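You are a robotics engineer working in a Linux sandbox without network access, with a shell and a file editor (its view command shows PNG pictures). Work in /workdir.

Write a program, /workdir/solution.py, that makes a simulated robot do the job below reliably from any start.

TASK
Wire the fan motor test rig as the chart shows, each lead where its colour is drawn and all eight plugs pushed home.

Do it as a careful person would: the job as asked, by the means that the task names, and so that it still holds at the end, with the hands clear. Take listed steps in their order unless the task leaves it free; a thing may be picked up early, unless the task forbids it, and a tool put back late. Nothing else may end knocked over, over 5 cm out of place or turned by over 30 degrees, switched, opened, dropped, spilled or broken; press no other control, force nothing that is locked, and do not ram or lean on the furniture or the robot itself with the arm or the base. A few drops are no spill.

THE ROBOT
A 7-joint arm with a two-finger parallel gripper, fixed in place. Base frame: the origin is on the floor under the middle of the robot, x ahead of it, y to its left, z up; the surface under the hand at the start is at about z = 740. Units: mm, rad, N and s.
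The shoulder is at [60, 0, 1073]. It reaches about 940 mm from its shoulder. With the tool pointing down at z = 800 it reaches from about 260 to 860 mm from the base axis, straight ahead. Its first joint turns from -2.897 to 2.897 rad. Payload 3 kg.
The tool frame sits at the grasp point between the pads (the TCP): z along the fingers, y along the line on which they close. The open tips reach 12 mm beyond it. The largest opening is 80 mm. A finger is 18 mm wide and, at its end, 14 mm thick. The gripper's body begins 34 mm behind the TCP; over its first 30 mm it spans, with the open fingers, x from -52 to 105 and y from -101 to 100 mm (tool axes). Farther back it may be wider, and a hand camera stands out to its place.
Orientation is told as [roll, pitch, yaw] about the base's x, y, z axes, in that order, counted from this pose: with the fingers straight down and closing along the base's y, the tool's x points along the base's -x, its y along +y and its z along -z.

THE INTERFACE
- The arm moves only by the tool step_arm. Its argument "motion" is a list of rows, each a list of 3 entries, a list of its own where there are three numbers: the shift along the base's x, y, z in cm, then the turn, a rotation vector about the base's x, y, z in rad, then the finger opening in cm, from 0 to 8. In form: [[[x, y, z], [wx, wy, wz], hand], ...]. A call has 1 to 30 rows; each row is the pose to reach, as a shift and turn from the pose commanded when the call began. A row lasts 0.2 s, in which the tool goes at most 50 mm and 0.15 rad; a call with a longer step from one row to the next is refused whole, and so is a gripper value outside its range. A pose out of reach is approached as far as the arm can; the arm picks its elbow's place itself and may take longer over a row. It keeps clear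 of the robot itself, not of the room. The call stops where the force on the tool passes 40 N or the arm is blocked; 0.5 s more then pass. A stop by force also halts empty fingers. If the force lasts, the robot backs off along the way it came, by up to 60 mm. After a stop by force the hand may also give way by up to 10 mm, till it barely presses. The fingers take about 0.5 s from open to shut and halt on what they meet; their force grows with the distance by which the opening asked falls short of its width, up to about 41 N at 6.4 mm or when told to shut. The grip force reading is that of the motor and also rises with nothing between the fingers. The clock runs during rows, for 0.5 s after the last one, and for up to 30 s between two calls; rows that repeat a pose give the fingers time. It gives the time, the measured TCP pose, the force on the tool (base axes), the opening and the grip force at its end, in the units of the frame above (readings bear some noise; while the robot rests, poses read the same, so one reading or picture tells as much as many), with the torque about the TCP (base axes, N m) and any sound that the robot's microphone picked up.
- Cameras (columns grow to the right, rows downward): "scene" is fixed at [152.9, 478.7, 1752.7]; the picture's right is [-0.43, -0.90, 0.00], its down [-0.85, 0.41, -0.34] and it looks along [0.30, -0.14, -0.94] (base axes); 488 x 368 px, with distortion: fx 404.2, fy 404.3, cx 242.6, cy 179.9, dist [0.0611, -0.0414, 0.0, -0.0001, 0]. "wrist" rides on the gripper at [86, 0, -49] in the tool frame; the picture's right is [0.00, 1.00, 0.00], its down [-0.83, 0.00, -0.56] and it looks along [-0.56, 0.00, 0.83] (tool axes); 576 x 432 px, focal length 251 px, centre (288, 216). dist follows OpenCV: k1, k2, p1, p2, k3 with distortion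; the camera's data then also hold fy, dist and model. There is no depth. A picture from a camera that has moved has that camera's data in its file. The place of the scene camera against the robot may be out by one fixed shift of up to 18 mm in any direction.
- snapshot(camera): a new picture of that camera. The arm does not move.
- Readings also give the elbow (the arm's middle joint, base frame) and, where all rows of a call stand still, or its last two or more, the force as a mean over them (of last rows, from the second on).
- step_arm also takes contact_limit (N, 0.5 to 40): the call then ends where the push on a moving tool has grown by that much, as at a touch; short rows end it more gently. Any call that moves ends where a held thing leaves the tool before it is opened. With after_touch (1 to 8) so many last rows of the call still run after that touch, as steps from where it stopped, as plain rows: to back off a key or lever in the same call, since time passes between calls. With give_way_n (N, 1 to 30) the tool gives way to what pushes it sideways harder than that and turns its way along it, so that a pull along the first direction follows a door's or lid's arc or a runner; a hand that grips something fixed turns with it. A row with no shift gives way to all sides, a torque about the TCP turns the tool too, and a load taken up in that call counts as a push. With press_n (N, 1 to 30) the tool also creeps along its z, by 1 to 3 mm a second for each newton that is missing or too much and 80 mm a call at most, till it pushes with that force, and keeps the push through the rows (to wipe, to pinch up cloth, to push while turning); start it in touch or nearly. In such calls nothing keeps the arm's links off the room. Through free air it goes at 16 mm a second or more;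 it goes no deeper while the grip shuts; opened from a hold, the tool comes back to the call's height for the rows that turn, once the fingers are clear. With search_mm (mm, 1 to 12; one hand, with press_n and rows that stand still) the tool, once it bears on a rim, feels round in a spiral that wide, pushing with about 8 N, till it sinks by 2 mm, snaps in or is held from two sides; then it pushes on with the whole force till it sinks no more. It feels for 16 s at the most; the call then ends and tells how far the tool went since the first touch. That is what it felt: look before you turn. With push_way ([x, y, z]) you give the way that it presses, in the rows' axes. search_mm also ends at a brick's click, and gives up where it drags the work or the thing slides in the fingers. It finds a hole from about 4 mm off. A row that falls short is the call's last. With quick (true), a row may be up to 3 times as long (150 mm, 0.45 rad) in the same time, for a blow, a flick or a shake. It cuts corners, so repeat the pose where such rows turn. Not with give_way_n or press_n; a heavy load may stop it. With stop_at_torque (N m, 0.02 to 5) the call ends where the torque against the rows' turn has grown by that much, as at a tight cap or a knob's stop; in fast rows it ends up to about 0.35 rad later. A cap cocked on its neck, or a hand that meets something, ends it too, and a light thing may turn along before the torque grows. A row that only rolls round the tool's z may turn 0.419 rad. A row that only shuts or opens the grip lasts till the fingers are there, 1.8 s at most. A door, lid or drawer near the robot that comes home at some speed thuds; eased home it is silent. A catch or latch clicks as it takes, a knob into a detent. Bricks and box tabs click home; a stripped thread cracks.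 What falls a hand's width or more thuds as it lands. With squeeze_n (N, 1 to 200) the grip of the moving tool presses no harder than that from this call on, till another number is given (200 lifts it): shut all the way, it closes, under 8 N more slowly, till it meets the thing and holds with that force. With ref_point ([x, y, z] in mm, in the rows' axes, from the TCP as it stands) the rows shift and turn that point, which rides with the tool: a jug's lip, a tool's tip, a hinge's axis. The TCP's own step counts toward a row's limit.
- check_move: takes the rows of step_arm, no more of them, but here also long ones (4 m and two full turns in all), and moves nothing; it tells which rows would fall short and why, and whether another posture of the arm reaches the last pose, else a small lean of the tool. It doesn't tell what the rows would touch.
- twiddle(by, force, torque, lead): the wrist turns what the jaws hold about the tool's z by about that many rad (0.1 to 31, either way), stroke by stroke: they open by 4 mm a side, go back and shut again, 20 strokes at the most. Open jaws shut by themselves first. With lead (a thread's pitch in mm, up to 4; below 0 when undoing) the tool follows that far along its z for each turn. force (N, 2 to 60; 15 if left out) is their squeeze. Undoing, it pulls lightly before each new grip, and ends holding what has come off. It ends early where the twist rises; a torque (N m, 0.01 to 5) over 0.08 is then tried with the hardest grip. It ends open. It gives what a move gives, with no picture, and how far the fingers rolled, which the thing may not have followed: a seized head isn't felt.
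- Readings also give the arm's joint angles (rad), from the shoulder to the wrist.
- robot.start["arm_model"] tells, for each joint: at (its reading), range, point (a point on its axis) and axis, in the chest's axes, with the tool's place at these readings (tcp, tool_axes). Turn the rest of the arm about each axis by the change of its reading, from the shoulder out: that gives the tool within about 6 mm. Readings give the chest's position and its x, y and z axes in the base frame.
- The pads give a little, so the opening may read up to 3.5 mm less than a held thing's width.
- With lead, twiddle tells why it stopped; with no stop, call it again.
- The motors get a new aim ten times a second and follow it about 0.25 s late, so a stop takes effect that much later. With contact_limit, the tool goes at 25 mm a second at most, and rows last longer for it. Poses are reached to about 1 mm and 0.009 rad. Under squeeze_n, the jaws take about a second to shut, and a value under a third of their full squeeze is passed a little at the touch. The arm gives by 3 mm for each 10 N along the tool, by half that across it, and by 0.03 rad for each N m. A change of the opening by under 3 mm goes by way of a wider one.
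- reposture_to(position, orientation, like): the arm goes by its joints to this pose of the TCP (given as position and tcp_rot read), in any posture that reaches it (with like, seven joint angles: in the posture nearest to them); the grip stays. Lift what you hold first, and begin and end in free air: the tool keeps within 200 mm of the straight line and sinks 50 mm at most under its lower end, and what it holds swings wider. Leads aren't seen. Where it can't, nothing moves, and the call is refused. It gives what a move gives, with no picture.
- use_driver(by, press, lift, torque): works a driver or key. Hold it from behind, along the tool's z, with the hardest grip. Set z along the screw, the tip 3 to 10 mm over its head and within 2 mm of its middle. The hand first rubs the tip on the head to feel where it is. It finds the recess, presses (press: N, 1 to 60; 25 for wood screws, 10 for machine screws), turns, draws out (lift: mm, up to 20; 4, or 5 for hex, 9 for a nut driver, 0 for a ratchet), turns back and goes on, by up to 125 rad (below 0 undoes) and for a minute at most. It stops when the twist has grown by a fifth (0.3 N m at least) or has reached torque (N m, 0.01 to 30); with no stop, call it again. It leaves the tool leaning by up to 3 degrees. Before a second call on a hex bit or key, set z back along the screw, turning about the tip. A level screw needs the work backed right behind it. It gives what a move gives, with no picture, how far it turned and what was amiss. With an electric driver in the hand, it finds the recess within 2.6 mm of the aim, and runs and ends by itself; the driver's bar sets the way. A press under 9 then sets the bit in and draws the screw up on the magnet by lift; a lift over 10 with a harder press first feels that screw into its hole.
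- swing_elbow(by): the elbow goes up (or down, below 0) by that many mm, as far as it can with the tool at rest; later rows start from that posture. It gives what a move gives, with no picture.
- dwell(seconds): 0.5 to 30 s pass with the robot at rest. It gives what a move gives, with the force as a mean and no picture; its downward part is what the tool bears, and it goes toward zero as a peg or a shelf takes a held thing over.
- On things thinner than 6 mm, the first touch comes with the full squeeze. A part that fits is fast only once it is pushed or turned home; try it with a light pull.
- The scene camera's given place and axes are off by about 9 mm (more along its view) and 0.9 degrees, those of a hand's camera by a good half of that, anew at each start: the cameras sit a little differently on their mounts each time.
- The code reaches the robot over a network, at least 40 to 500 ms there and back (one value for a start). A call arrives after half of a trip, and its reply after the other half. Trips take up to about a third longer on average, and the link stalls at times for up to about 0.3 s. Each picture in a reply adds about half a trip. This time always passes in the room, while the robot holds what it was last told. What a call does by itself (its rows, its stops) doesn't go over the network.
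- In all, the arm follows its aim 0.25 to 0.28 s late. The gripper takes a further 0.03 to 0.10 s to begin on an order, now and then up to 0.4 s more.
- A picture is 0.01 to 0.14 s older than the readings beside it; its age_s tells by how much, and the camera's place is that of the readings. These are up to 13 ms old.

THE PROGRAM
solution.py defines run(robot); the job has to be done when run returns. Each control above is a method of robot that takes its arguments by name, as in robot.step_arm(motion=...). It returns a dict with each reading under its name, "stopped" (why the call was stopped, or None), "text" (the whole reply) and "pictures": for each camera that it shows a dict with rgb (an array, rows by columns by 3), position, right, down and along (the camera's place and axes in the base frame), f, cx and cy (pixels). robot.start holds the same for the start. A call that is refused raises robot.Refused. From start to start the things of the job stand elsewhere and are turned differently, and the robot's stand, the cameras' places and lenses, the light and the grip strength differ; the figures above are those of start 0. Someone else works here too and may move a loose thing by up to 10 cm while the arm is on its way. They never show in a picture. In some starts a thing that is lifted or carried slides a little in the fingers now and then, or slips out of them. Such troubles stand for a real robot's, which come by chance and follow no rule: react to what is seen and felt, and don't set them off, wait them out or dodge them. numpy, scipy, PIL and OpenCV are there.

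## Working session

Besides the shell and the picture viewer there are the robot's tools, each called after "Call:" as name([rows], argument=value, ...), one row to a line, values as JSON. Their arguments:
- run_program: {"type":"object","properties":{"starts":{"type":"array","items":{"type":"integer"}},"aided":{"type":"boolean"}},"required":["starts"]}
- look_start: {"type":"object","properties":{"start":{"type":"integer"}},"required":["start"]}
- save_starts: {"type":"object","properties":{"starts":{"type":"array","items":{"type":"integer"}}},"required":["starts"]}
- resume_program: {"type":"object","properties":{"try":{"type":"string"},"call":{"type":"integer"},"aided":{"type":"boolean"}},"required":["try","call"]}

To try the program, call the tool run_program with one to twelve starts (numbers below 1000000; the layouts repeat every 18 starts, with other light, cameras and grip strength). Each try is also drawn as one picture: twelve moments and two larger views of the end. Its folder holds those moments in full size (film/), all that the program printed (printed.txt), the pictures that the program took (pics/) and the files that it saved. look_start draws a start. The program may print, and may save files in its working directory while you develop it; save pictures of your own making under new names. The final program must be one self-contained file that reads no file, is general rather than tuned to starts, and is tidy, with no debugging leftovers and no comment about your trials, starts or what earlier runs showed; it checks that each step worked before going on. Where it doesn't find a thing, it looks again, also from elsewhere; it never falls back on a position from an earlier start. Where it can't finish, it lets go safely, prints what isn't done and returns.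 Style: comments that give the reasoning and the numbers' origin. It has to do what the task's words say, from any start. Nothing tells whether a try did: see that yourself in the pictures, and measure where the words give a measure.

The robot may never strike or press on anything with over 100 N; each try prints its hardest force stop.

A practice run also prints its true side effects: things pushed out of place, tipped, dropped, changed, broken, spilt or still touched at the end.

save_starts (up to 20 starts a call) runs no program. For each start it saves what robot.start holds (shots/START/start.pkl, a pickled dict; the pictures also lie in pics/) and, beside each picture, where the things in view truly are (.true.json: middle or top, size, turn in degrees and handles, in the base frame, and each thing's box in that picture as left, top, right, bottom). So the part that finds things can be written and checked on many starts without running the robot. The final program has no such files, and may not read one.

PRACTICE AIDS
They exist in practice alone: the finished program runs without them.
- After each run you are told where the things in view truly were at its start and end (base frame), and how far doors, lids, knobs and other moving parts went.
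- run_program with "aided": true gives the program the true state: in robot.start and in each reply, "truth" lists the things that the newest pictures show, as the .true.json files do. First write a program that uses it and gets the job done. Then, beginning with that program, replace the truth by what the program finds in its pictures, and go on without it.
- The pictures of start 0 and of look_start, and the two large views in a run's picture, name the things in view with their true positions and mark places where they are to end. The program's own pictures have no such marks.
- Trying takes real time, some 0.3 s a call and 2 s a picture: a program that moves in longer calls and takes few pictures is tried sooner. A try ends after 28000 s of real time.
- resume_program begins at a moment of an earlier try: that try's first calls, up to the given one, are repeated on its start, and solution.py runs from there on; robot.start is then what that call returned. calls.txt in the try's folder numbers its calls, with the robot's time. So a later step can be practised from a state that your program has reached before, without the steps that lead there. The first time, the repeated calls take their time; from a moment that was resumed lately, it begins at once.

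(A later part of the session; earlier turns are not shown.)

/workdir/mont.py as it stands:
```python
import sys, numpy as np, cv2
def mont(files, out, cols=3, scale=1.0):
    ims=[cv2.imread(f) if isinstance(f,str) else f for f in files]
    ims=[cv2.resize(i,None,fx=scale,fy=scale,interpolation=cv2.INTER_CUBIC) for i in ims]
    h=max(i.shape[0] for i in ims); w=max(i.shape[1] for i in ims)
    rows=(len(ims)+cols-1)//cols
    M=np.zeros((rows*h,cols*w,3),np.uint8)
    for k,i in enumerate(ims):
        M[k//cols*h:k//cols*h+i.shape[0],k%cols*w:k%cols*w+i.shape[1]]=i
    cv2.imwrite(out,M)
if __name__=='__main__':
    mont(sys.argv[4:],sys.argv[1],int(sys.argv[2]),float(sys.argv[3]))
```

View /workdir/v/a.png

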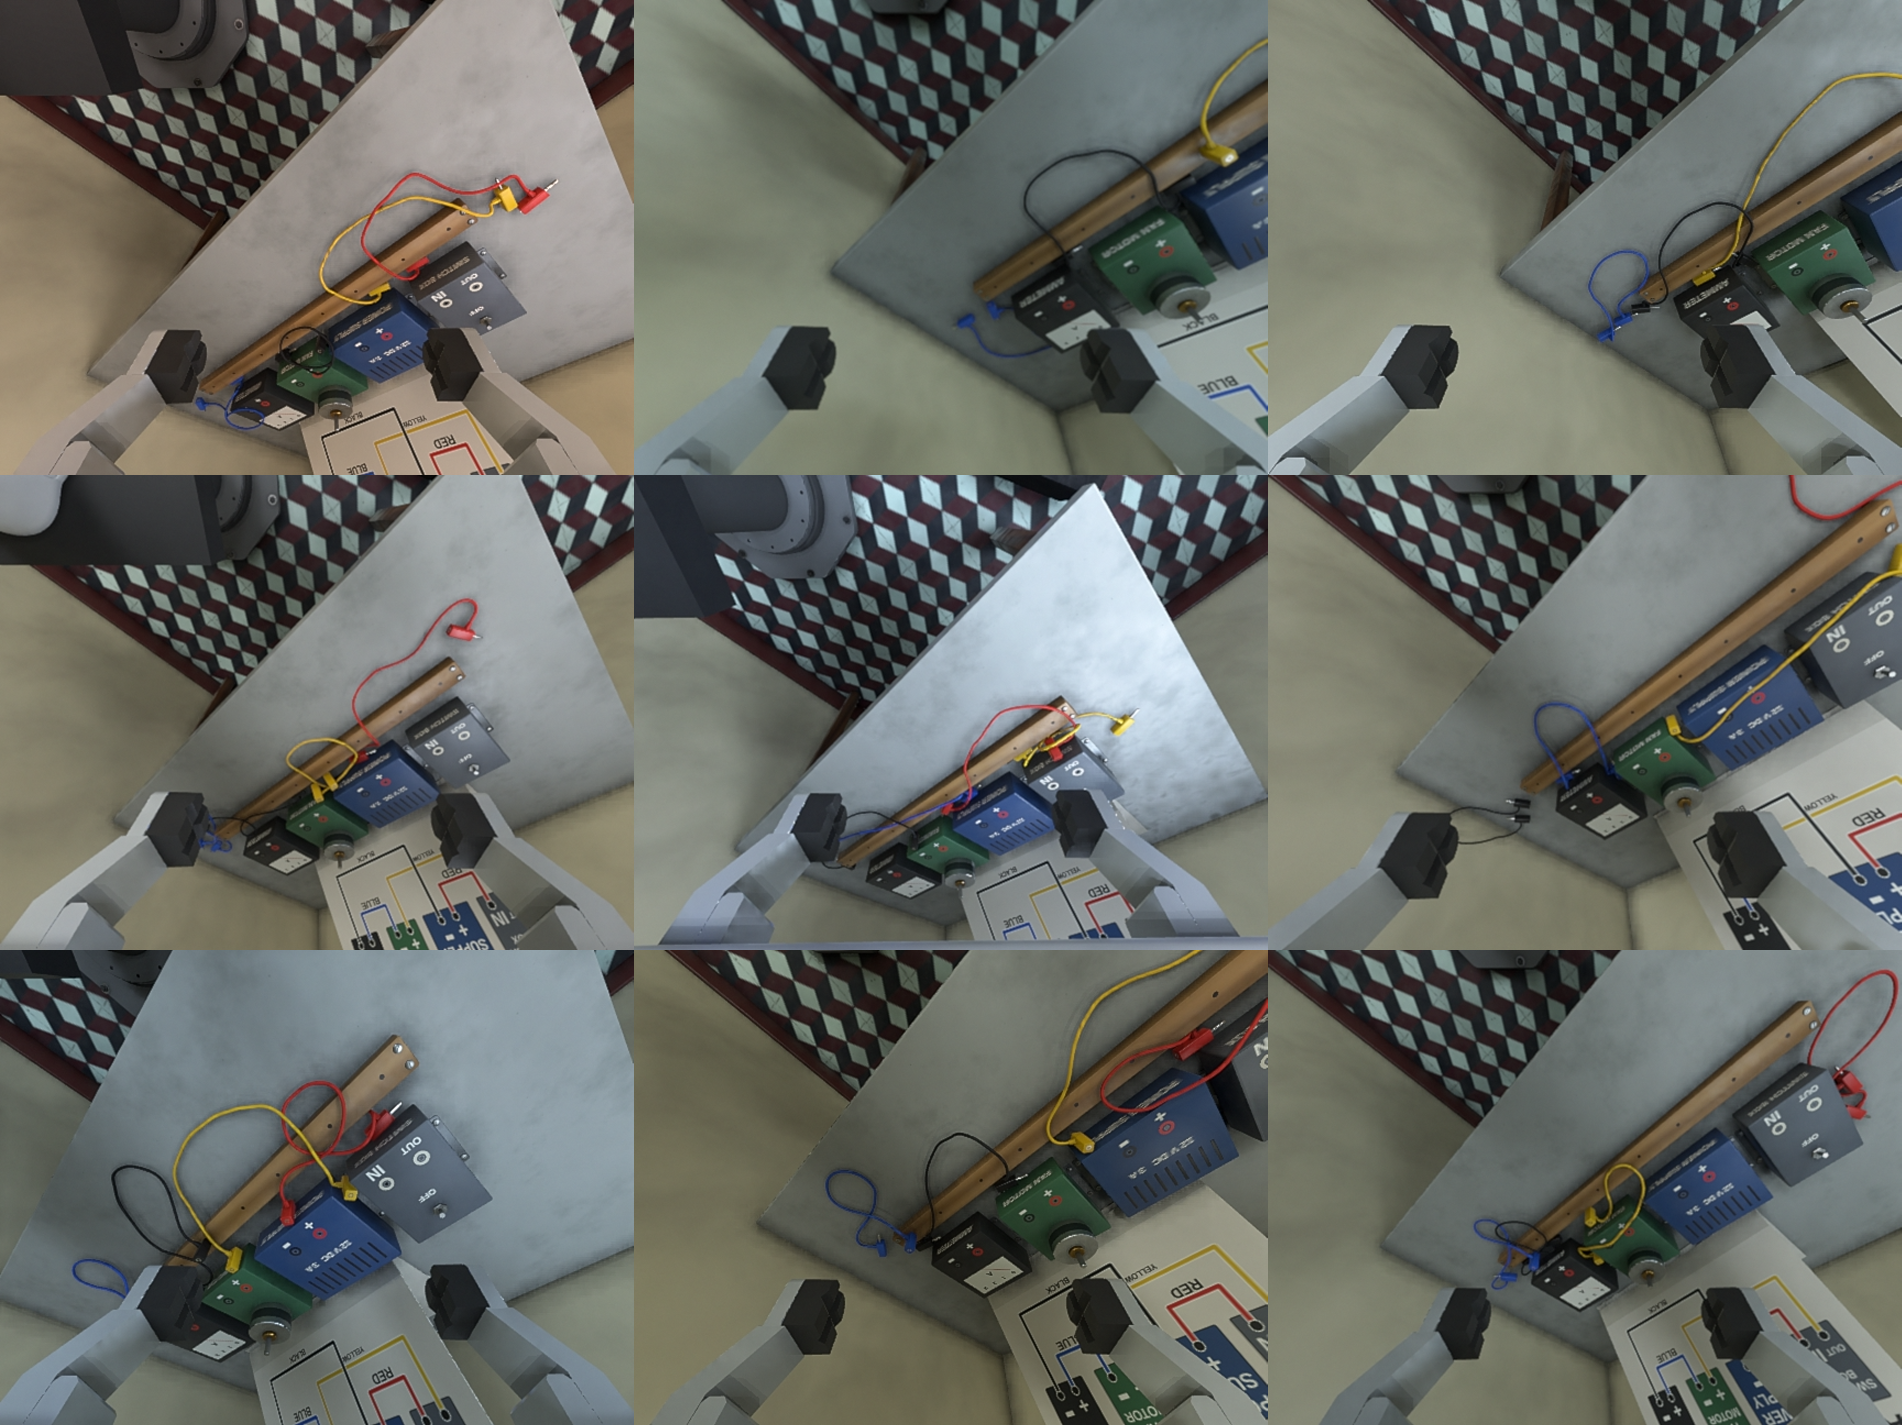

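```bash
cd /workdir; cat > lib0.py <<'E'
import numpy as np, pickle, json, time
from scipy.spatial.transform import Rotation as Rot
R0=np.diag([-1.,1,-1])
def rot_of(r): return Rot.from_euler('xyz',r['tcp_rot']).as_matrix()@R0
def Rz(a): return Rot.from_rotvec([0,0,a]).as_matrix()
def Ry(a): return Rot.from_rotvec([0,a,0]).as_matrix()
def Rx(a): return Rot.from_rotvec([a,0,0]).as_matrix()
def down(yaw,pitch=0.): return Rz(yaw)@Ry(pitch)@R0
class A:
    def __init__(s,robot):
        s.robot=robot; s.r=robot.start; s.g=s.r['grip_width']/10; s.g=min(8,s.g); s.log=[]
    @property
    def p(s): return np.array(s.r['position'],float)
    @property
    def R(s): return rot_of(s.r)
    def go(s,p=None,R=None,g=None,v=40,w=0.12,hold=0,**kw):
        p=s.p if p is None else np.array(p,float); R=s.R if R is None else R
        if g is not None: s.g=g
        while True:
            d=p-s.p; rv=Rot.from_matrix(R@s.R.T).as_rotvec()
            n=max(1,int(np.ceil(max(np.linalg.norm(d)/v,np.linalg.norm(rv)/w))))
            m=min(n,30-hold)
            rows=[[list(d*(i+1)/n/10),list(rv*(i+1)/n),s.g] for i in range(m)]
            rows+=[rows[-1]]*hold
            t=time.time()
            s.r=s.robot.step_arm(motion=rows,**kw)
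            print('go',len(rows),'%.1fs'%(time.time()-t),s.r['time'],s.r['position'],s.r['tcp_rot'],s.r['force'],s.r['grip_width'],s.r['stopped'],list(s.r.get('pictures',{})))
            if m==n or s.r['stopped']: return s.r
    def snap(s,cam='wrist'):
        t=time.time()
        r=s.robot.snapshot(camera=cam)
        s.log.append(dict(cam=cam,pic=r['pictures'][cam],p=s.p,R=s.R,truth=r.get('truth'),r={k:v for k,v in r.items() if k!='pictures'}))
        print('snap %.1fs'%(time.time()-t))
        return r
    def save(s): pickle.dump(s.log,open('log.pkl','wb'))
E
cat lib0.py > solution.py; cat >> solution.py <<'E'
def run(robot):
    a=A(robot)
    print(robot.start['truth'])
    r=robot.dwell(seconds=3); print(r)
    r=a.snap('scene'); print(r['text']); print(r['truth'])
    y=np.radians(45)
    f=np.array([np.cos(y),np.sin(y),0]); l=np.array([-np.sin(y),np.cos(y),0])
    c=np.array([550,440,0.])
    r=a.go(c+[0,0,1000]-f*60,down(y,0.3)); print(r['text'])
    a.snap()
    for t in (-250,-120,0,120,250):
        a.go(c+[0,0,900]+l*t+f*20,down(y,0.3)); a.snap()
    a.go([300,700,900],down(y,0.)); a.snap()
    a.go([290,700,800],down(y,0.)); a.snap();a.snap('scene')
    a.go([290,700,800],down(y+0.8,0.)); a.snap()
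    a.go([290,700,800],down(y-0.8,0.)); a.snap()
    a.go([290,700,900],down(y,0.)); a.snap()
    a.save()
E
```

```text
(no output)
```

Call:
run_program(starts=[0], aided=true)

```text
start 0: the program ran to its end; ended at 25 s after 25 calls; force stops 0; side effects: none; picture: runs/002_start0/film.png
truly, at the start (base frame, mm): red test lead middle [305.0, 566.0, 760.0]; red plug middle [276.0, 709.0, 747.0], turned -123.0 degrees; red plug middle [395.0, 572.0, 747.0], turned -53.0 degrees; yellow test lead middle [353.0, 519.0, 755.0]; yellow plug middle [278.0, 662.0, 748.0], turned -51.0 degrees; yellow plug middle [446.0, 522.0, 747.0], turned 28.0 degrees; blue test lead middle [774.0, 255.0, 783.0]; blue plug middle [821.0, 161.0, 747.0], turned -85.0 degrees; blue plug middle [714.0, 253.0, 747.0], turned -134.0 degrees; black test lead middle [562.0, 412.0, 783.0]; black plug middle [612.0, 368.0, 747.0], turned 79.0 degrees; black plug middle [550.0, 442.0, 766.0], turned 144.0 degrees
truly, at the end (base frame, mm): red test lead middle [305.0, 566.0, 760.0]; red plug middle [276.0, 709.0, 747.0], turned -123.0 degrees; red plug middle [395.0, 572.0, 747.0], turned -53.0 degrees; yellow test lead middle [353.0, 519.0, 755.0]; yellow plug middle [278.0, 662.0, 748.0], turned -51.0 degrees; yellow plug middle [446.0, 522.0, 747.0], turned 28.0 degrees; blue test lead middle [774.0, 255.0, 783.0]; blue plug middle [821.0, 161.0, 747.0], turned -85.0 degrees; blue plug middle [714.0, 253.0, 747.0], turned -134.0 degrees; black test lead middle [562.0, 412.0, 783.0]; black plug middle [612.0, 368.0, 747.0], turned 79.0 degrees; black plug middle [550.0, 442.0, 766.0], turned 144.0 degrees
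yaw': 28.0, 'tilt': 90, 'foot_top_z': [740.0, 754.0]}, {'name': 'blue test lead', 'centre': [774.0, 255.0, 783.0], 'corners': [[772.0, 315.0, 796.0], [718.0, 262.0, 746.0], [816.0, 170.0, 747.0], [816.0, 203.0, 750.0]], 'top_z': 801.0}, {'name': 'blue plug', 'centre': [821.0, 161.0, 747.0], 'size': [14.0, 23.0, 52.0], 'yaw': -85.0, 'tilt': 90, 'foot_top_z': [740.0, 755.0]}, {'name': 'blue plug', 'centre': [714.0, 253.0, 747.0], 'size': [14.0, 23.0, 52.0], 'yaw': -134.0, 'tilt': 90, 'foot_top_z': [739.0, 755.0]}, {'name': 'black test lead', 'centre': [562.0, 412.0, 783.0], 'corners': [[523.0, 447.0, 784.0], [540.0, 370.0, 769.0], [607.0, 359.0, 747.0], [571.0, 461.0, 782.0]], 'top_z': 810.0}, {'name': 'black plug', 'centre': [612.0, 368.0, 747.0], 'size': [14.0, 23.0, 52.0], 'yaw': 79.0, 'tilt': 90, 'foot_top_z': [740.0, 754.0]}, {'name': 'black plug', 'centre': [550.0, 442.0, 766.0], 'size': [14.0, 23.0, 52.0], 'yaw': 144.0, 'tilt': 14, 'foot_top_z': [738.0, 795.0]}]
go 8 0.8s 5.8 [506.7, 395.3, 1001.1] [0.002, 0.302, 0.786] [-0.1, -0.3, 1.1] 79.8 None []
time: 5.8
position: [506.7, 395.3, 1001.1]
tcp_rot: [0.002, 0.302, 0.786]
force: [-0.1, -0.3, 1.1]
torque: [-0.01, -0.03, 0.0]
grip_width: 79.8
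finger_force: 0.1
joint angles: [0.935, 0.4, -0.241, 1.672, 0.07, 1.382, -0.11]
elbow: [191.8, 148.7, 1331.5]
joints allow a turn about the tool's z of: [2.269, -3.665]
chest position: [-0.1, 0.1, 1073.0]
chest axes: [[1.0, 0.0, 0.0], [0.0, 1.0, -0.0001], [0.0, 0.0001, 1.0]]
snap 0.8s
go 8 0.8s 8.1 [741.9, 281.2, 898.7] [-0.002, 0.3, 0.782] [0.1, 1.2, -0.1] 79.8 None []
snap 0.7s
go 4 0.6s 9.6 [648.2, 367.8, 899.8] [-0.003, 0.302, 0.787] [0.9, -0.5, -1.0] 79.8 None []
snap 0.9s
go 4 0.6s 11.1 [565.2, 453.7, 900.3] [-0.002, 0.293, 0.787] [-0.6, 0.5, 1.4] 79.8 None []
snap 0.6s
go 4 0.6s 12.6 [478.1, 537.6, 901.8] [0.006, 0.3, 0.786] [0.2, -0.2, -0.9] 79.8 None []
snap 0.5s
go 4 0.6s 14.0 [388.9, 631.6, 896.3] [-0.005, 0.298, 0.782] [0.4, 0.4, -1.1] 79.8 None []
snap 0.6s
go 3 0.5s 15.3 [299.4, 700.4, 902.3] [0.003, 0.008, 0.784] [0.9, -0.3, -0.9] 79.8 None []
snap 0.7s
go 3 0.6s 16.7 [288.9, 700.9, 800.0] [0.0, 0.0, 0.787] [-0.6, 0.3, 0.4] 79.8 None []
snap 0.6s
snap 0.6s
go 7 0.8s 18.9 [291.1, 700.0, 799.0] [0.002, 0.0, 1.588] [0.0, -0.3, -0.3] 79.8 None []
snap 0.5s
go 14 1.2s 22.4 [289.7, 699.7, 800.5] [0.002, -0.005, -0.021] [0.1, -0.9, 0.3] 79.8 None []
snap 0.8s
go 7 0.7s 24.5 [288.9, 700.2, 900.0] [-0.002, 0.0, 0.791] [-0.1, 0.0, 0.2] 79.8 None []
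snap 0.6s
```

```bash
cd /workdir; ls runs/002_start0 runs/002_start0/pics; head -c 3500 runs/002_start0/printed.txt | tail -c 1800; python3 mont.py v/a.png 3 1.1 runs/002_start0/pics/*wrist.png
```

```text
runs/002_start0:
calls.txt
film
film.png
log.pkl
pics
printed.txt
solution.py

runs/002_start0/pics:
000_scene.json
000_scene.png
000_wrist.json
000_wrist.png
002_scene.json
002_scene.png
004_wrist.json
004_wrist.png
006_wrist.json
006_wrist.png
009_wrist.json
009_wrist.png
011_wrist.json
011_wrist.png
013_wrist.json
013_wrist.png
015_wrist.json
015_wrist.png
018_wrist.json
018_wrist.png
020_wrist.json
020_wrist.png
021_scene.json
021_scene.png
023_wrist.json
023_wrist.png
026_wrist.json
026_wrist.png
028_wrist.json
028_wrist.png
0.0, 754.0]}, {'name': 'black plug', 'centre': [550.0, 442.0, 766.0], 'size': [14.0, 23.0, 52.0], 'yaw': 144.0, 'tilt': 14, 'foot_top_z': [738.0, 795.0]}]
{'stopped': None, 'text': 'time: 3.6\nposition: [211.0, 428.6, 1017.2]\ntcp_rot: [0.0, 0.0, 0.0]\nforce: [0.4, -0.1, 0.3]\nmean force: [0.02, -0.01, -0.01]\ntorque: [-0.03, 0.02, -0.01]\ngrip_width: 79.8\nfinger_force: 0.0\njoint angles: [1.216, -0.209, 0.014, 2.454, 0.003, 0.897, 1.229]\nelbow: [64.9, 11.1, 1397.2]\nchest position: [0.0, 0.0, 1073.0]\nchest axes: [[1.0, 0.0, 0.0], [0.0, 1.0, 0.0], [0.0, 0.0, 1.0]]', 'time': 3.6, 'position': [211.0, 428.6, 1017.2], 'tcp_rot': [0.0, 0.0, 0.0], 'force': [0.4, -0.1, 0.3], 'mean force': [0.02, -0.01, -0.01], 'torque': [-0.03, 0.02, -0.01], 'grip_width': 79.8, 'finger_force': 0.0, 'joint angles': [1.216, -0.209, 0.014, 2.454, 0.003, 0.897, 1.229], 'elbow': [64.9, 11.1, 1397.2], 'chest position': [0.0, 0.0, 1073.0], 'chest axes': [[1.0, 0.0, 0.0], [0.0, 1.0, 0.0], [0.0, 0.0, 1.0]], 'truth': [{'name': 'red test lead', 'centre': [305.0, 566.0, 760.0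], 'corners': [[274.0, 699.0, 747.0], [250.0, 546.0, 748.0], [329.0, 489.0, 771.0], [409.0, 575.0, 756.0]], 'top_z': 773.0}, {'name': 'red plug', 'centre': [276.0, 709.0, 747.0], 'size': [14.0, 23.0, 52.0], 'yaw': -123.0, 'tilt': 90, 'foot_top_z': [740.0, 754.0]}, {'name': 'red plug', 'centre': [395.0, 572.0, 747.0], 'size': [14.0, 23.0, 52.0], 'yaw': -53.0, 'tilt': 91, 'foot_top_z': [740.0, 755.0]}, {'name': 'yellow test lead', 'centre': [353.0, 519.0, 755.0], 'corners': [[287.0, 658.0, 749.0], [282.0, 553.0, 745.0], [404.0, 436.0, 762.0], [459.0, 527.0, 753.0]], 'top_z': 771.0}, {'name': 'yellow plug', 'centre': [278.0, 662.0, 748.0], 'size': [14.0, 23.0, 52.0], 'yaw': -51.0, 'tilt': 90, 'foot_top_z': [740.0, 756.0]}, {'name': 'y
```

View /workdir/v/a.png

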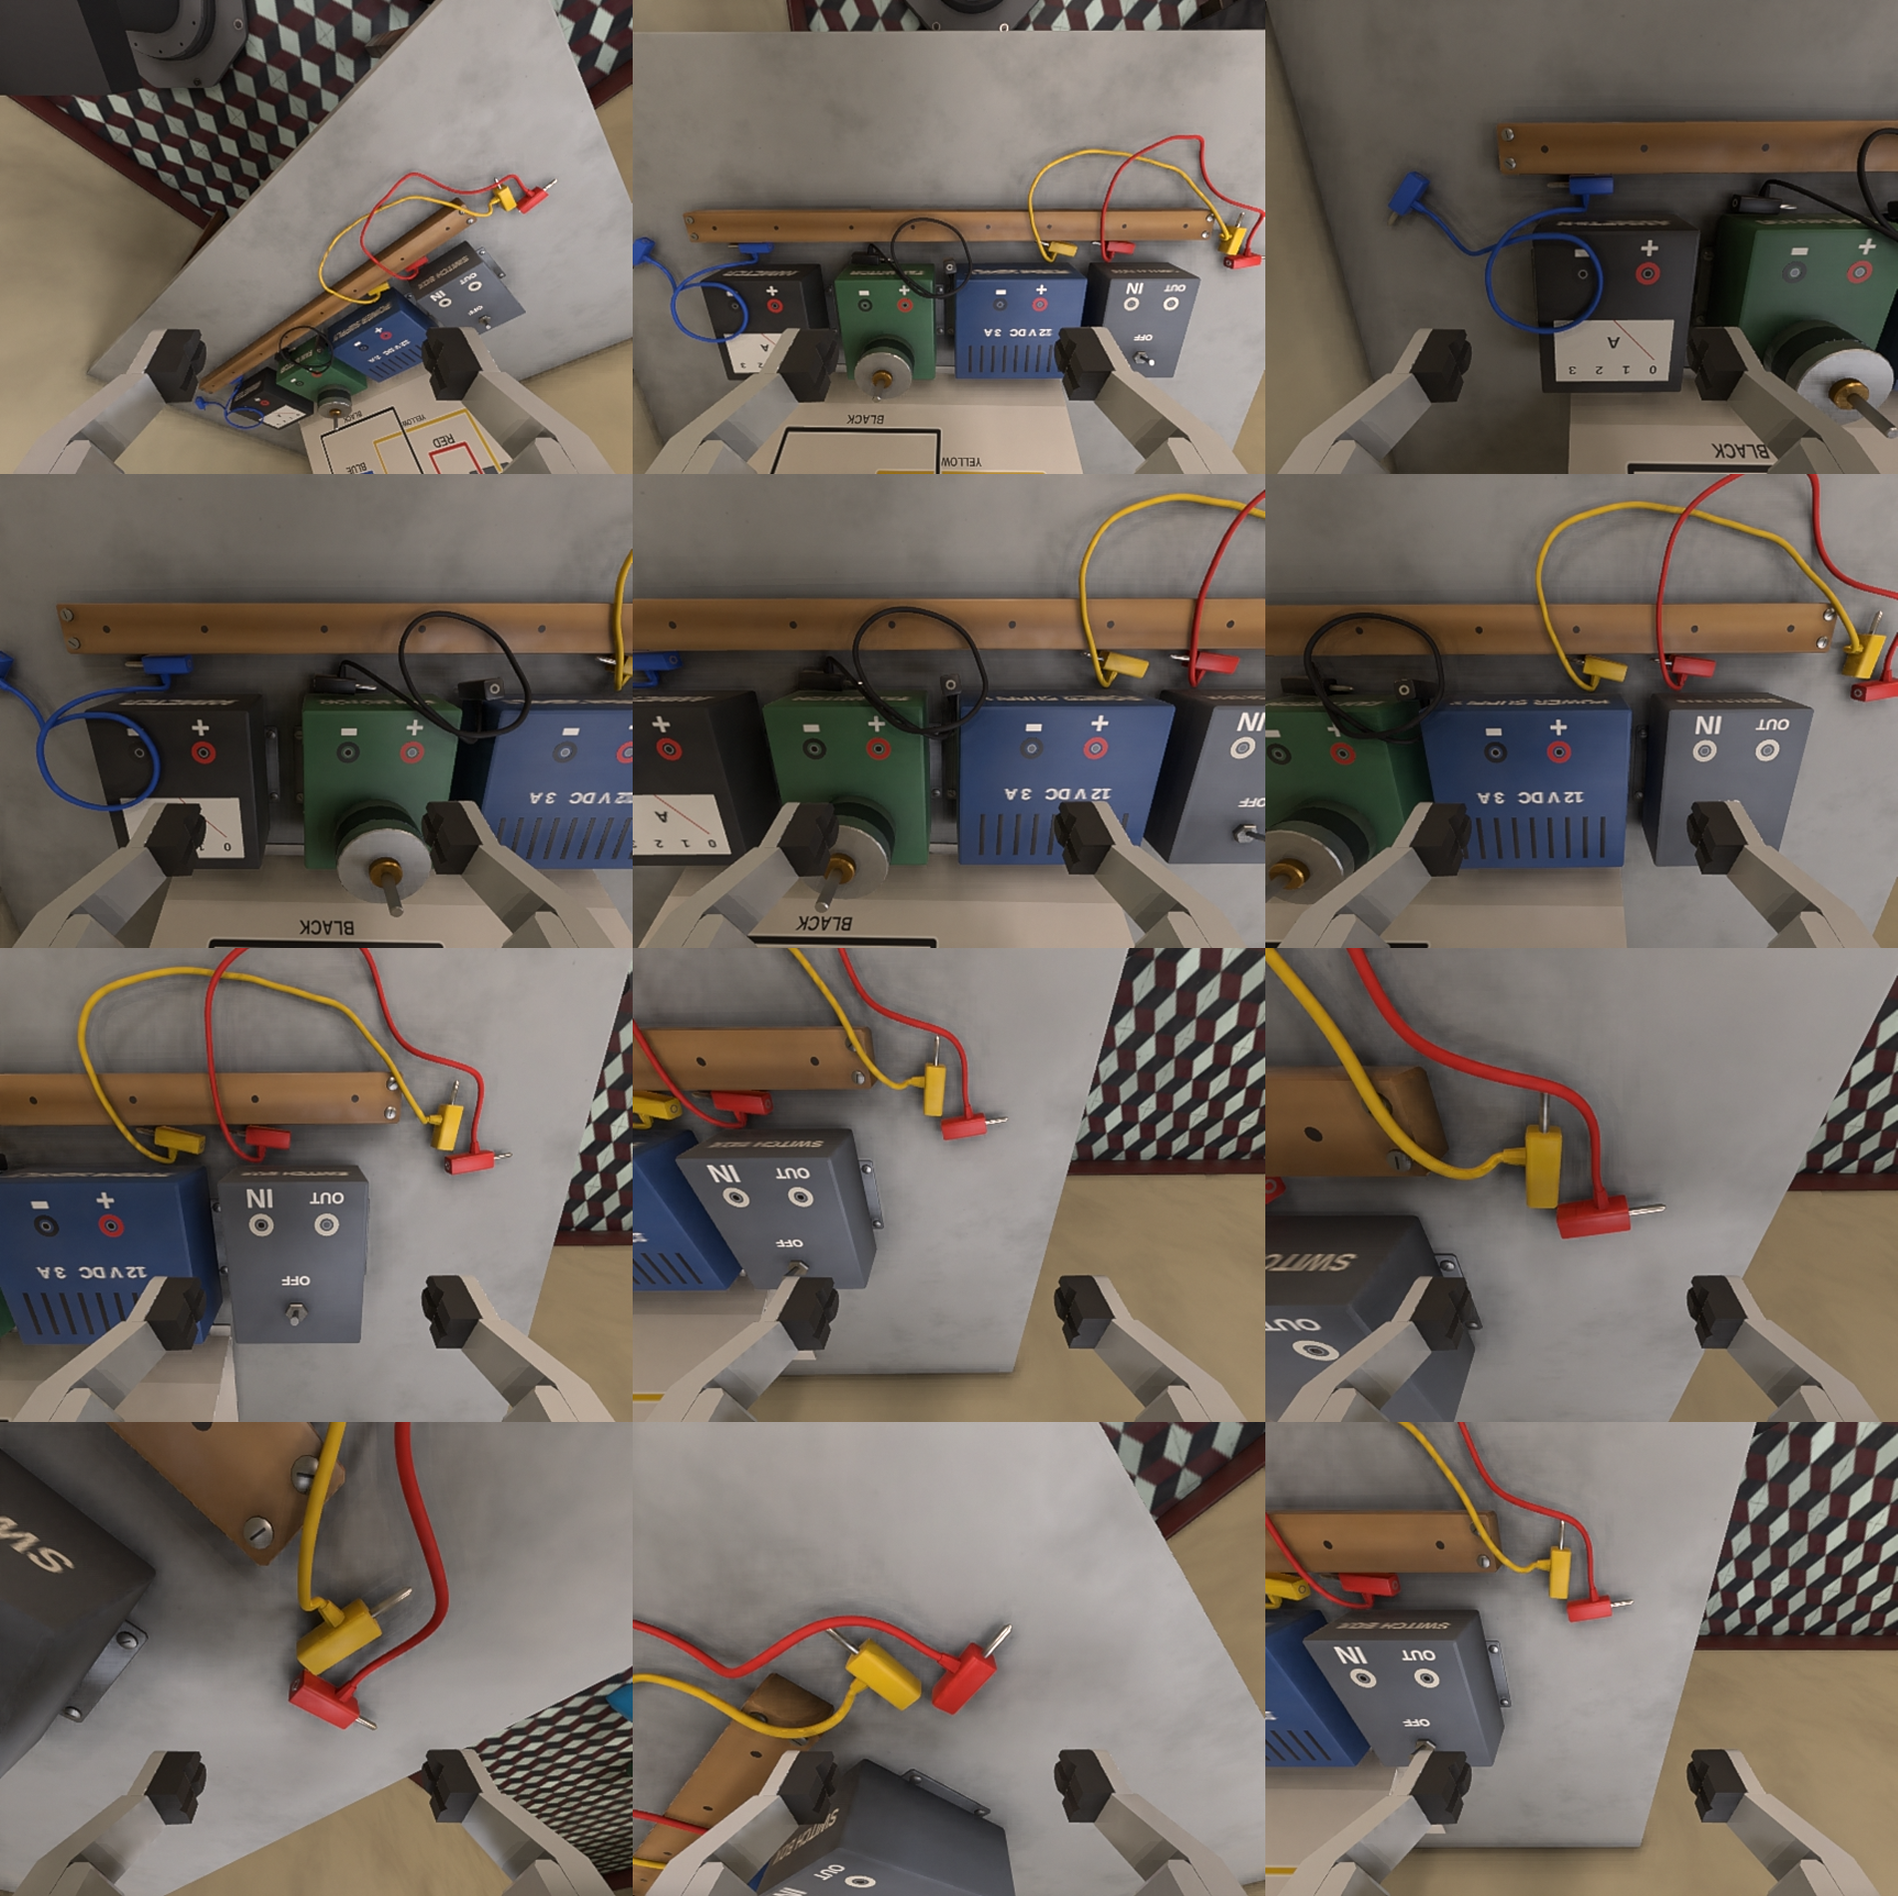

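```bash
cd /workdir; cat > ba0.py <<'E'
import numpy as np, pickle, cv2, sys
from scipy.spatial.transform import Rotation as Rot
from scipy.optimize import least_squares
def cam_of(pic):
    R=np.array([pic['right'],pic['down'],pic['along']],float).T
    u,_,vt=np.linalg.svd(R); return u@vt, np.array(pic['position'],float)
def corr(R,t,h): return R@Rot.from_rotvec(h[:3]).as_matrix(), t+R@h[3:6]
def calibrate(pics,verbose=True):
    sift=cv2.SIFT_create(contrastThreshold=0.02,enable_precise_upscale=True)
    mask=np.full((432,576),255,np.uint8); mask[290:,:200]=0; mask[290:,376:]=0
    F=[sift.detectAndCompute(cv2.cvtColor(p['rgb'],cv2.COLOR_RGB2GRAY),mask) for p in pics]
    C=[cam_of(p) for p in pics]; M=[]
    bf=cv2.BFMatcher()
    for i in range(len(pics)):
        for j in range(i):
            if np.linalg.norm(C[i][1]-C[j][1])<20: continue
            for m,n in bf.knnMatch(F[i][1],F[j][1],k=2):
                if m.distance<0.7*n.distance: M.append((i,j,*F[i][0][m.queryIdx].pt,*F[j][0][m.trainIdx].pt))
    M=np.array(M); I=M[:,0].astype(int); J=M[:,1].astype(int)
    def res(h):
        cc=[corr(R,t,h) for R,t in C]; R=np.array([c[0] for c in cc]); t=np.array([c[1] for c in cc])
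        f=250.7+h[6]
        def ray(K,uv):
            x=(uv-[287.5,215.5])/f; x=x*(1+h[7]*(x**2).sum(1,keepdims=True))
            return np.einsum('nij,nj->ni',R[K],np.c_[x,np.ones(len(x))])
        a=ray(I,M[:,2:4]); b=ray(J,M[:,4:6]); e=t[I]-t[J]
        na=np.cross(e,a); nb=np.cross(e,b)
        la=np.einsum('nji,nj->ni',R[J],na)[:,:2]; lb=np.einsum('nji,nj->ni',R[I],nb)[:,:2]
        return f*(na*b).sum(1)/np.sqrt((la**2).sum(1)+(lb**2).sum(1))
    h=np.zeros(8)
    for s in (4,1,0.3):
        h=least_squares(res,h,loss='cauchy',f_scale=s,x_scale=[.01]*3+[5]*3+[2,.01]).x
    r=res(h)
    if verbose: print(len(M),np.round(h,4),np.median(abs(r)),(abs(r)<1).mean())
    return h
if __name__=='__main__':
    L=pickle.load(open(sys.argv[1],'rb')); pics=[l['pic'] for l in L if l['cam']=='wrist']
    h=calibrate(pics); calibrate(pics[::2]); calibrate(pics[1::2])
    for l in L:
        if l['cam']=='wrist':
            R,t=cam_of(l['pic']); print(np.round(l['R'].T@(t-l['p']),2),np.round((l['R'].T@R).ravel(),3))
    np.save('h.npy',h)
E
python3 ba0.py runs/002_start0/log.pkl; pip list 2>/dev/null | head -50; which gcc g++
```

```text
952 [ 0.0029  0.0056  0.0051  0.4691  2.1153 -0.5534 -2.3132 -0.0053] 8.276741829392584 0.33508403361344535
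197 [ 4.681000e-01 -1.872000e-01  4.070000e-02  1.020490e+01 -2.292909e+02
  7.736290e+01 -1.893195e+02 -4.520000e-02] 9.81638935521743 0.16243654822335024
120 [-4.924000e-01  7.690000e-02 -1.060000e-02 -5.456530e+01 -6.479150e+02
  4.310514e+02  2.895741e+02 -1.144600e+00] 6.110855487894549 0.19166666666666668
[ 87.82   1.06 -49.62] [-0.001 -0.828 -0.561  1.     0.    -0.003  0.003 -0.561  0.828]
[ 87.96   0.51 -48.89] [-0.001 -0.829 -0.56   1.    -0.001 -0.    -0.    -0.56   0.829]
[ 87.46   1.09 -50.16] [ 0.001 -0.827 -0.563  1.     0.001  0.001  0.    -0.563  0.827]
[ 87.82   0.93 -49.97] [ 0.001 -0.827 -0.562  1.     0.     0.001 -0.001 -0.562  0.827]
[ 87.71   1.33 -50.01] [ 0.001 -0.828 -0.561  1.     0.001  0.     0.    -0.561  0.828]
[ 87.93   1.07 -49.78] [ 0.001 -0.828 -0.56   1.     0.     0.001 -0.001 -0.56   0.828]
[ 87.81   1.73 -50.39] [ 0.002 -0.828 -0.561  1.     0.001  0.003 -0.002 -0.561  0.828]
[ 87.33   0.63 -50.4 ] [ 0.001 -0.827 -0.562  1.     0.001  0.001 -0.    -0.562  0.827]
[ 86.19   1.58 -50.4 ] [-0.    -0.827 -0.562  1.    -0.001  0.001 -0.001 -0.562  0.827]
[ 87.66  -0.55 -50.34] [ 0.003 -0.827 -0.562  1.     0.003  0.     0.002 -0.562  0.827]
[ 87.18   0.74 -50.9 ] [ 0.    -0.827 -0.562  1.     0.     0.     0.    -0.562  0.827]which: no gcc in (/usr/local/sbin:/usr/local/bin:/usr/sbin:/usr/bin:/sbin:/bin)
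which: no g++ in (/usr/local/sbin:/usr/local/bin:/usr/sbin:/usr/bin:/sbin:/bin)
```

Call:
save_starts(starts=[18,19,36,100028])

```text
shots/18: start.pkl, pics/000_scene.true.json, pics/000_wrist.true.json
shots/19: start.pkl, pics/000_scene.true.json, pics/000_wrist.true.json
shots/36: start.pkl, pics/000_scene.true.json, pics/000_wrist.true.json
shots/100028: start.pkl, pics/000_scene.true.json, pics/000_wrist.true.json
```

```bash
cd /workdir; python3 -c "
import json,pickle
for s in (0,18,36,1,19,2,100028):
    st=pickle.load(open(f'shots/{s}/start.pkl','rb'))
    print('== start',s,st['position'],st['pictures']['scene']['position'],st['pictures']['wrist']['position'])
    print('   ',[(t['name'][:3],t['centre'],t['yaw']) for t in json.load(open(f'shots/{s}/pics/000_scene.true.json'))['things'] if 'plug' in t['name']])
"; python3 -m pip list 2>/dev/null | head; python3 -c "import matplotlib; print('mpl')"; python3 -c "import mujoco"; python3 -c "import torch";python3 -c "import sklearn"; python3 -c "import numba"; python3 --version
python3 - <<'E'
import cv2
from mont import mont
a=cv2.imread('/workdir/runs/002_start0/pics/020_wrist.png'); b=cv2.imread('/workdir/runs/002_start0/pics/023_wrist.png'); c=cv2.imread('/workdir/runs/002_start0/pics/026_wrist.png')
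mont([a[120:290,200:380],b[130:300,230:410],c[150:320,150:330],b[262:432,60:240]],'/workdir/v/a.png',2,4)
E
```

```text
== start 0 [211.1, 428.6, 1017.2] [ 152.9  478.7 1752.7] [ 123.6  428.1 1067.7]
    [('red', [276.0, 709.0, 747.0], -123.0), ('red', [395.0, 572.0, 747.0], -53.0), ('yel', [278.0, 662.0, 748.0], -51.0), ('yel', [446.0, 522.0, 747.0], 28.0), ('blu', [821.0, 161.0, 747.0], -85.0), ('blu', [714.0, 253.0, 747.0], -134.0), ('bla', [612.0, 368.0, 747.0], 79.0), ('bla', [550.0, 442.0, 766.0], 144.0)]
== start 18 [244.4, 356.6, 1040.9] [-253.6  746.4 1272.8] [ 157.7  357.9 1091.2]
    [('red', [276.0, 709.0, 747.0], -123.0), ('red', [395.0, 572.0, 747.0], -53.0), ('yel', [278.0, 662.0, 748.0], -51.0), ('yel', [446.0, 522.0, 747.0], 28.0), ('blu', [821.0, 161.0, 747.0], -85.0), ('blu', [714.0, 253.0, 747.0], -134.0), ('bla', [612.0, 368.0, 747.0], 79.0), ('bla', [550.0, 442.0, 766.0], 144.0)]
== start 36 [413.9, 42.2, 1019.6] [-306.9  642.7 1259.2] [ 327.    41.3 1069.6]
    [('red', [276.0, 709.0, 747.0], -123.0), ('red', [395.0, 572.0, 747.0], -53.0), ('yel', [278.0, 662.0, 748.0], -51.0), ('yel', [446.0, 522.0, 747.0], 28.0), ('blu', [821.0, 161.0, 747.0], -85.0), ('blu', [714.0, 253.0, 747.0], -134.0), ('bla', [612.0, 368.0, 747.0], 79.0), ('bla', [550.0, 442.0, 766.0], 144.0)]
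== start 1 [392.1, 144.0, 1049.7] [-353.2  534.4 1218.8] [ 306.5  145.4 1099.8]
    [('red', [152.0, 494.0, 747.0], 136.0), ('red', [192.0, 514.0, 748.0], 113.0), ('yel', [287.0, 681.0, 747.0], 98.0), ('yel', [409.0, 436.0, 770.0], -45.0), ('blu', [718.0, 225.0, 747.0], -68.0), ('blu', [753.0, 165.0, 747.0], -139.0), ('bla', [471.0, 433.0, 749.0], 137.0), ('bla', [583.0, 322.0, 752.0], -137.0)]
== start 19 [426.5, -6.0, 1059.8] [ 379.8  151.  1769.4] [ 342.    -5.7 1109.6]
    [('red', [152.0, 494.0, 747.0], 136.0), ('red', [192.0, 514.0, 748.0], 113.0), ('yel', [287.0, 681.0, 747.0], 98.0), ('yel', [409.0, 436.0, 770.0], -45.0), ('blu', [718.0, 225.0, 747.0], -68.0), ('blu', [753.0, 165.0, 747.0], -139.0), ('bla', [471.0, 433.0, 749.0], 137.0), ('bla', [583.0, 322.0, 752.0], -137.0)]
== start 2 [449.0, 9.1, 1058.8] [-186.5  578.2 1264.5] [ 362.5    9.9 1108.9]
    [('red', [443.0, 504.0, 771.0], -153.0), ('red', [379.0, 509.0, 769.0], 75.0), ('yel', [429.0, 416.0, 770.0], -45.0), ('yel', [685.0, 219.0, 747.0], -156.0), ('blu', [796.0, 92.0, 747.0], 17.0), ('blu', [840.0, 65.0, 754.0], -163.0), ('bla', [657.0, 267.0, 748.0], -120.0), ('bla', [768.0, 125.0, 747.0], -177.0)]
== start 100028 [113.6, 499.1, 1075.8] [ -38.   233.3 1643.7] [  28.6  498.4 1125.9]
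    [('red', [443.0, 504.0, 771.0], -153.0), ('red', [379.0, 509.0, 769.0], 75.0), ('yel', [429.0, 416.0, 770.0], -45.0), ('yel', [685.0, 219.0, 747.0], -156.0), ('blu', [796.0, 92.0, 747.0], 17.0), ('blu', [840.0, 65.0, 754.0], -163.0), ('bla', [657.0, 267.0, 748.0], -120.0), ('bla', [768.0, 125.0, 747.0], -177.0)]
Python 3.13.15Traceback (most recent call last):
  File "<string>", line 1, in <module>
    import matplotlib; print('mpl')
    ^^^^^^^^^^^^^^^^^
ModuleNotFoundError: No module named 'matplotlib'
Traceback (most recent call last):
  File "<string>", line 1, in <module>
    import torch
ModuleNotFoundError: No module named 'torch'
Traceback (most recent call last):
  File "<string>", line 1, in <module>
    import sklearn
ModuleNotFoundError: No module named 'sklearn'
Traceback (most recent call last):
  File "<string>", line 1, in <module>
    import numba
ModuleNotFoundError: No module named 'numba'
```

View /workdir/v/a.png

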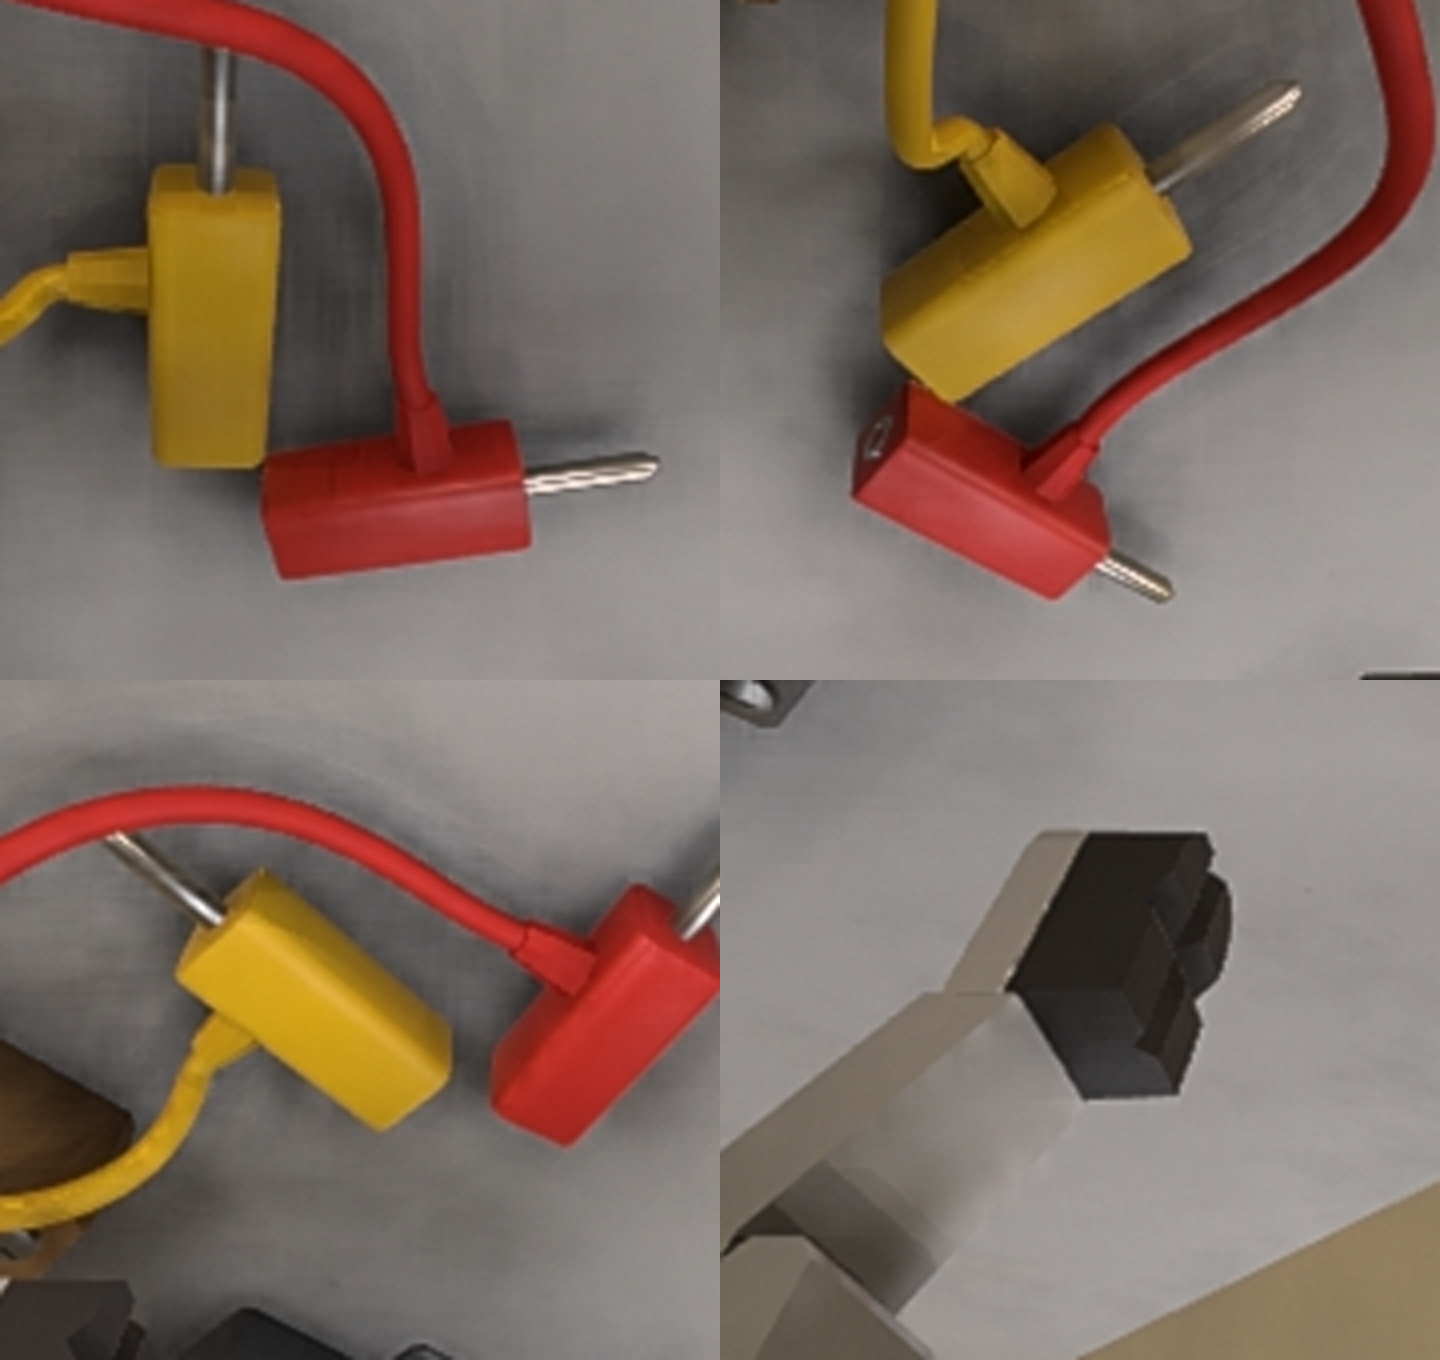

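```bash
cd /workdir; cat > m1.py <<'E'
import numpy as np, pickle, cv2, sys
from ba0 import *
from mont import mont
L=[l for l in pickle.load(open('runs/002_start0/log.pkl','rb')) if l['cam']=='wrist']
f=250.7
def ray(l,u,v):
    R,t=cam_of(l['pic']); d=R@[(u-287.5)/f,(v-215.5)/f,1]; return t,d/np.linalg.norm(d)
def tri(obs):
    A=np.zeros((3,3)); b=np.zeros(3)
    for k,u,v in obs:
        cell=k+1; u=(u-634*(cell%3))/1.1; v=(v-475*(cell//3))/1.1
        t,d=ray(L[k],u,v); P=np.eye(3)-np.outer(d,d); A+=P; b+=P@t
    return np.linalg.solve(A,b)
y=np.radians(45); F=np.array([[np.cos(y),np.sin(y),0],[-np.sin(y),np.cos(y),0],[0,0,1]])
P={'am+':[(0,776,306),(1,1651,274),(2,204,755),(3,670,750)],'mo+':[(0,906,306),(1,1863,272),(2,412,754),(3,880,750),(4,1346,755)],
'ps+':[(0,1042,305),(3,1098,750),(4,1562,754),(5,111,1228)],'in':[(0,1134,304),(4,1708,752),(5,261,1227),(6,737,1200)],
'h0':[(0,723,228),(1,1548,149),(2,107,630)],'h3':[(0,914,227),(2,423,630),(3,894,626),(4,1362,632)],'h7':[(0,1188,227),(4,1794,630),(5,355,1101),(6,816,1063)],
'shaft':[(0,877,399),(2,397,912),(3,824,908)],'toggle':[(0,1154,364),(5,296,1325)]}
for k,o in P.items():
    p=tri(o); print(k,np.round(p,1),np.round(F@p,1))
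E
python3 m1.py
```

```text
am+ [717.5 323.8 793.5] [ 736.3 -278.4  793.5]
mo+ [611.6 429.7 792.4] [ 736.2 -128.6  792.4]
ps+ [500.7 540.2 792.9] [736.1  27.9 792.9]
in [425.5 614.6 793.1] [735.4 133.7 793.1]
h0 [709.8 212.2 758. ] [ 651.9 -351.8  758. ]
h3 [545.1 375.8 762.6] [ 651.2 -119.8  762.6]
h7 [318.7 601.9 762. ] [651.  200.3 762. ]
shaft [676.1 462.7 856. ] [ 805.3 -150.9  856. ]
toggle [455.8 679.2 811.2] [802.5 158.  811.2]
```

```bash
cd /workdir; cat > m2.py <<'E'
import numpy as np, pickle, cv2, sys
from ba0 import *
from mont import mont
L=[l for l in pickle.load(open('runs/002_start0/log.pkl','rb')) if l['cam']=='wrist']
f=250.7
y=np.radians(45); F=np.array([[np.cos(y),np.sin(y),0],[-np.sin(y),np.cos(y),0],[0,0,1]])
def ortho(l,z,u0,u1,v0,v1,s):
    U,V=np.meshgrid(np.arange(u1,u0,-s),np.arange(v1,v0,-s),indexing='ij')
    P=np.stack([U,V,0*U+z],-1)@F
    R,t=cam_of(l['pic']); c=(P-t)@R
    return cv2.remap(l['pic']['rgb'][...,::-1].copy(),(c[...,0]/c[...,2]*f+287.5).astype('f4'),(c[...,1]/c[...,2]*f+215.5).astype('f4'),cv2.INTER_CUBIC)
ims=[]
for k,v0,v1 in ((5,-0,250),(4,-130,120),(2,-280,-30),(1,-420,-170)):
    o=ortho(L[k],792,610,860,v0,v1,1/3)
    for u in range(620,860,20): cv2.line(o,(0,(860-u)*3),(12,(860-u)*3),(0,255,255)); cv2.putText(o,str(u),(14,(860-u)*3+4),0,.4,(0,255,255))
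    for v in range(v0//20*20+20,v1,20): cv2.line(o,((v1-v)*3,750),((v1-v)*3,735),(0,255,255)); cv2.putText(o,str(v),((v1-v)*3-12,730),0,.4,(0,255,255))
    ims.append(o)
mont(ims,'v/a.png',2)
E
python3 m2.py
```

```text
(no output)
```

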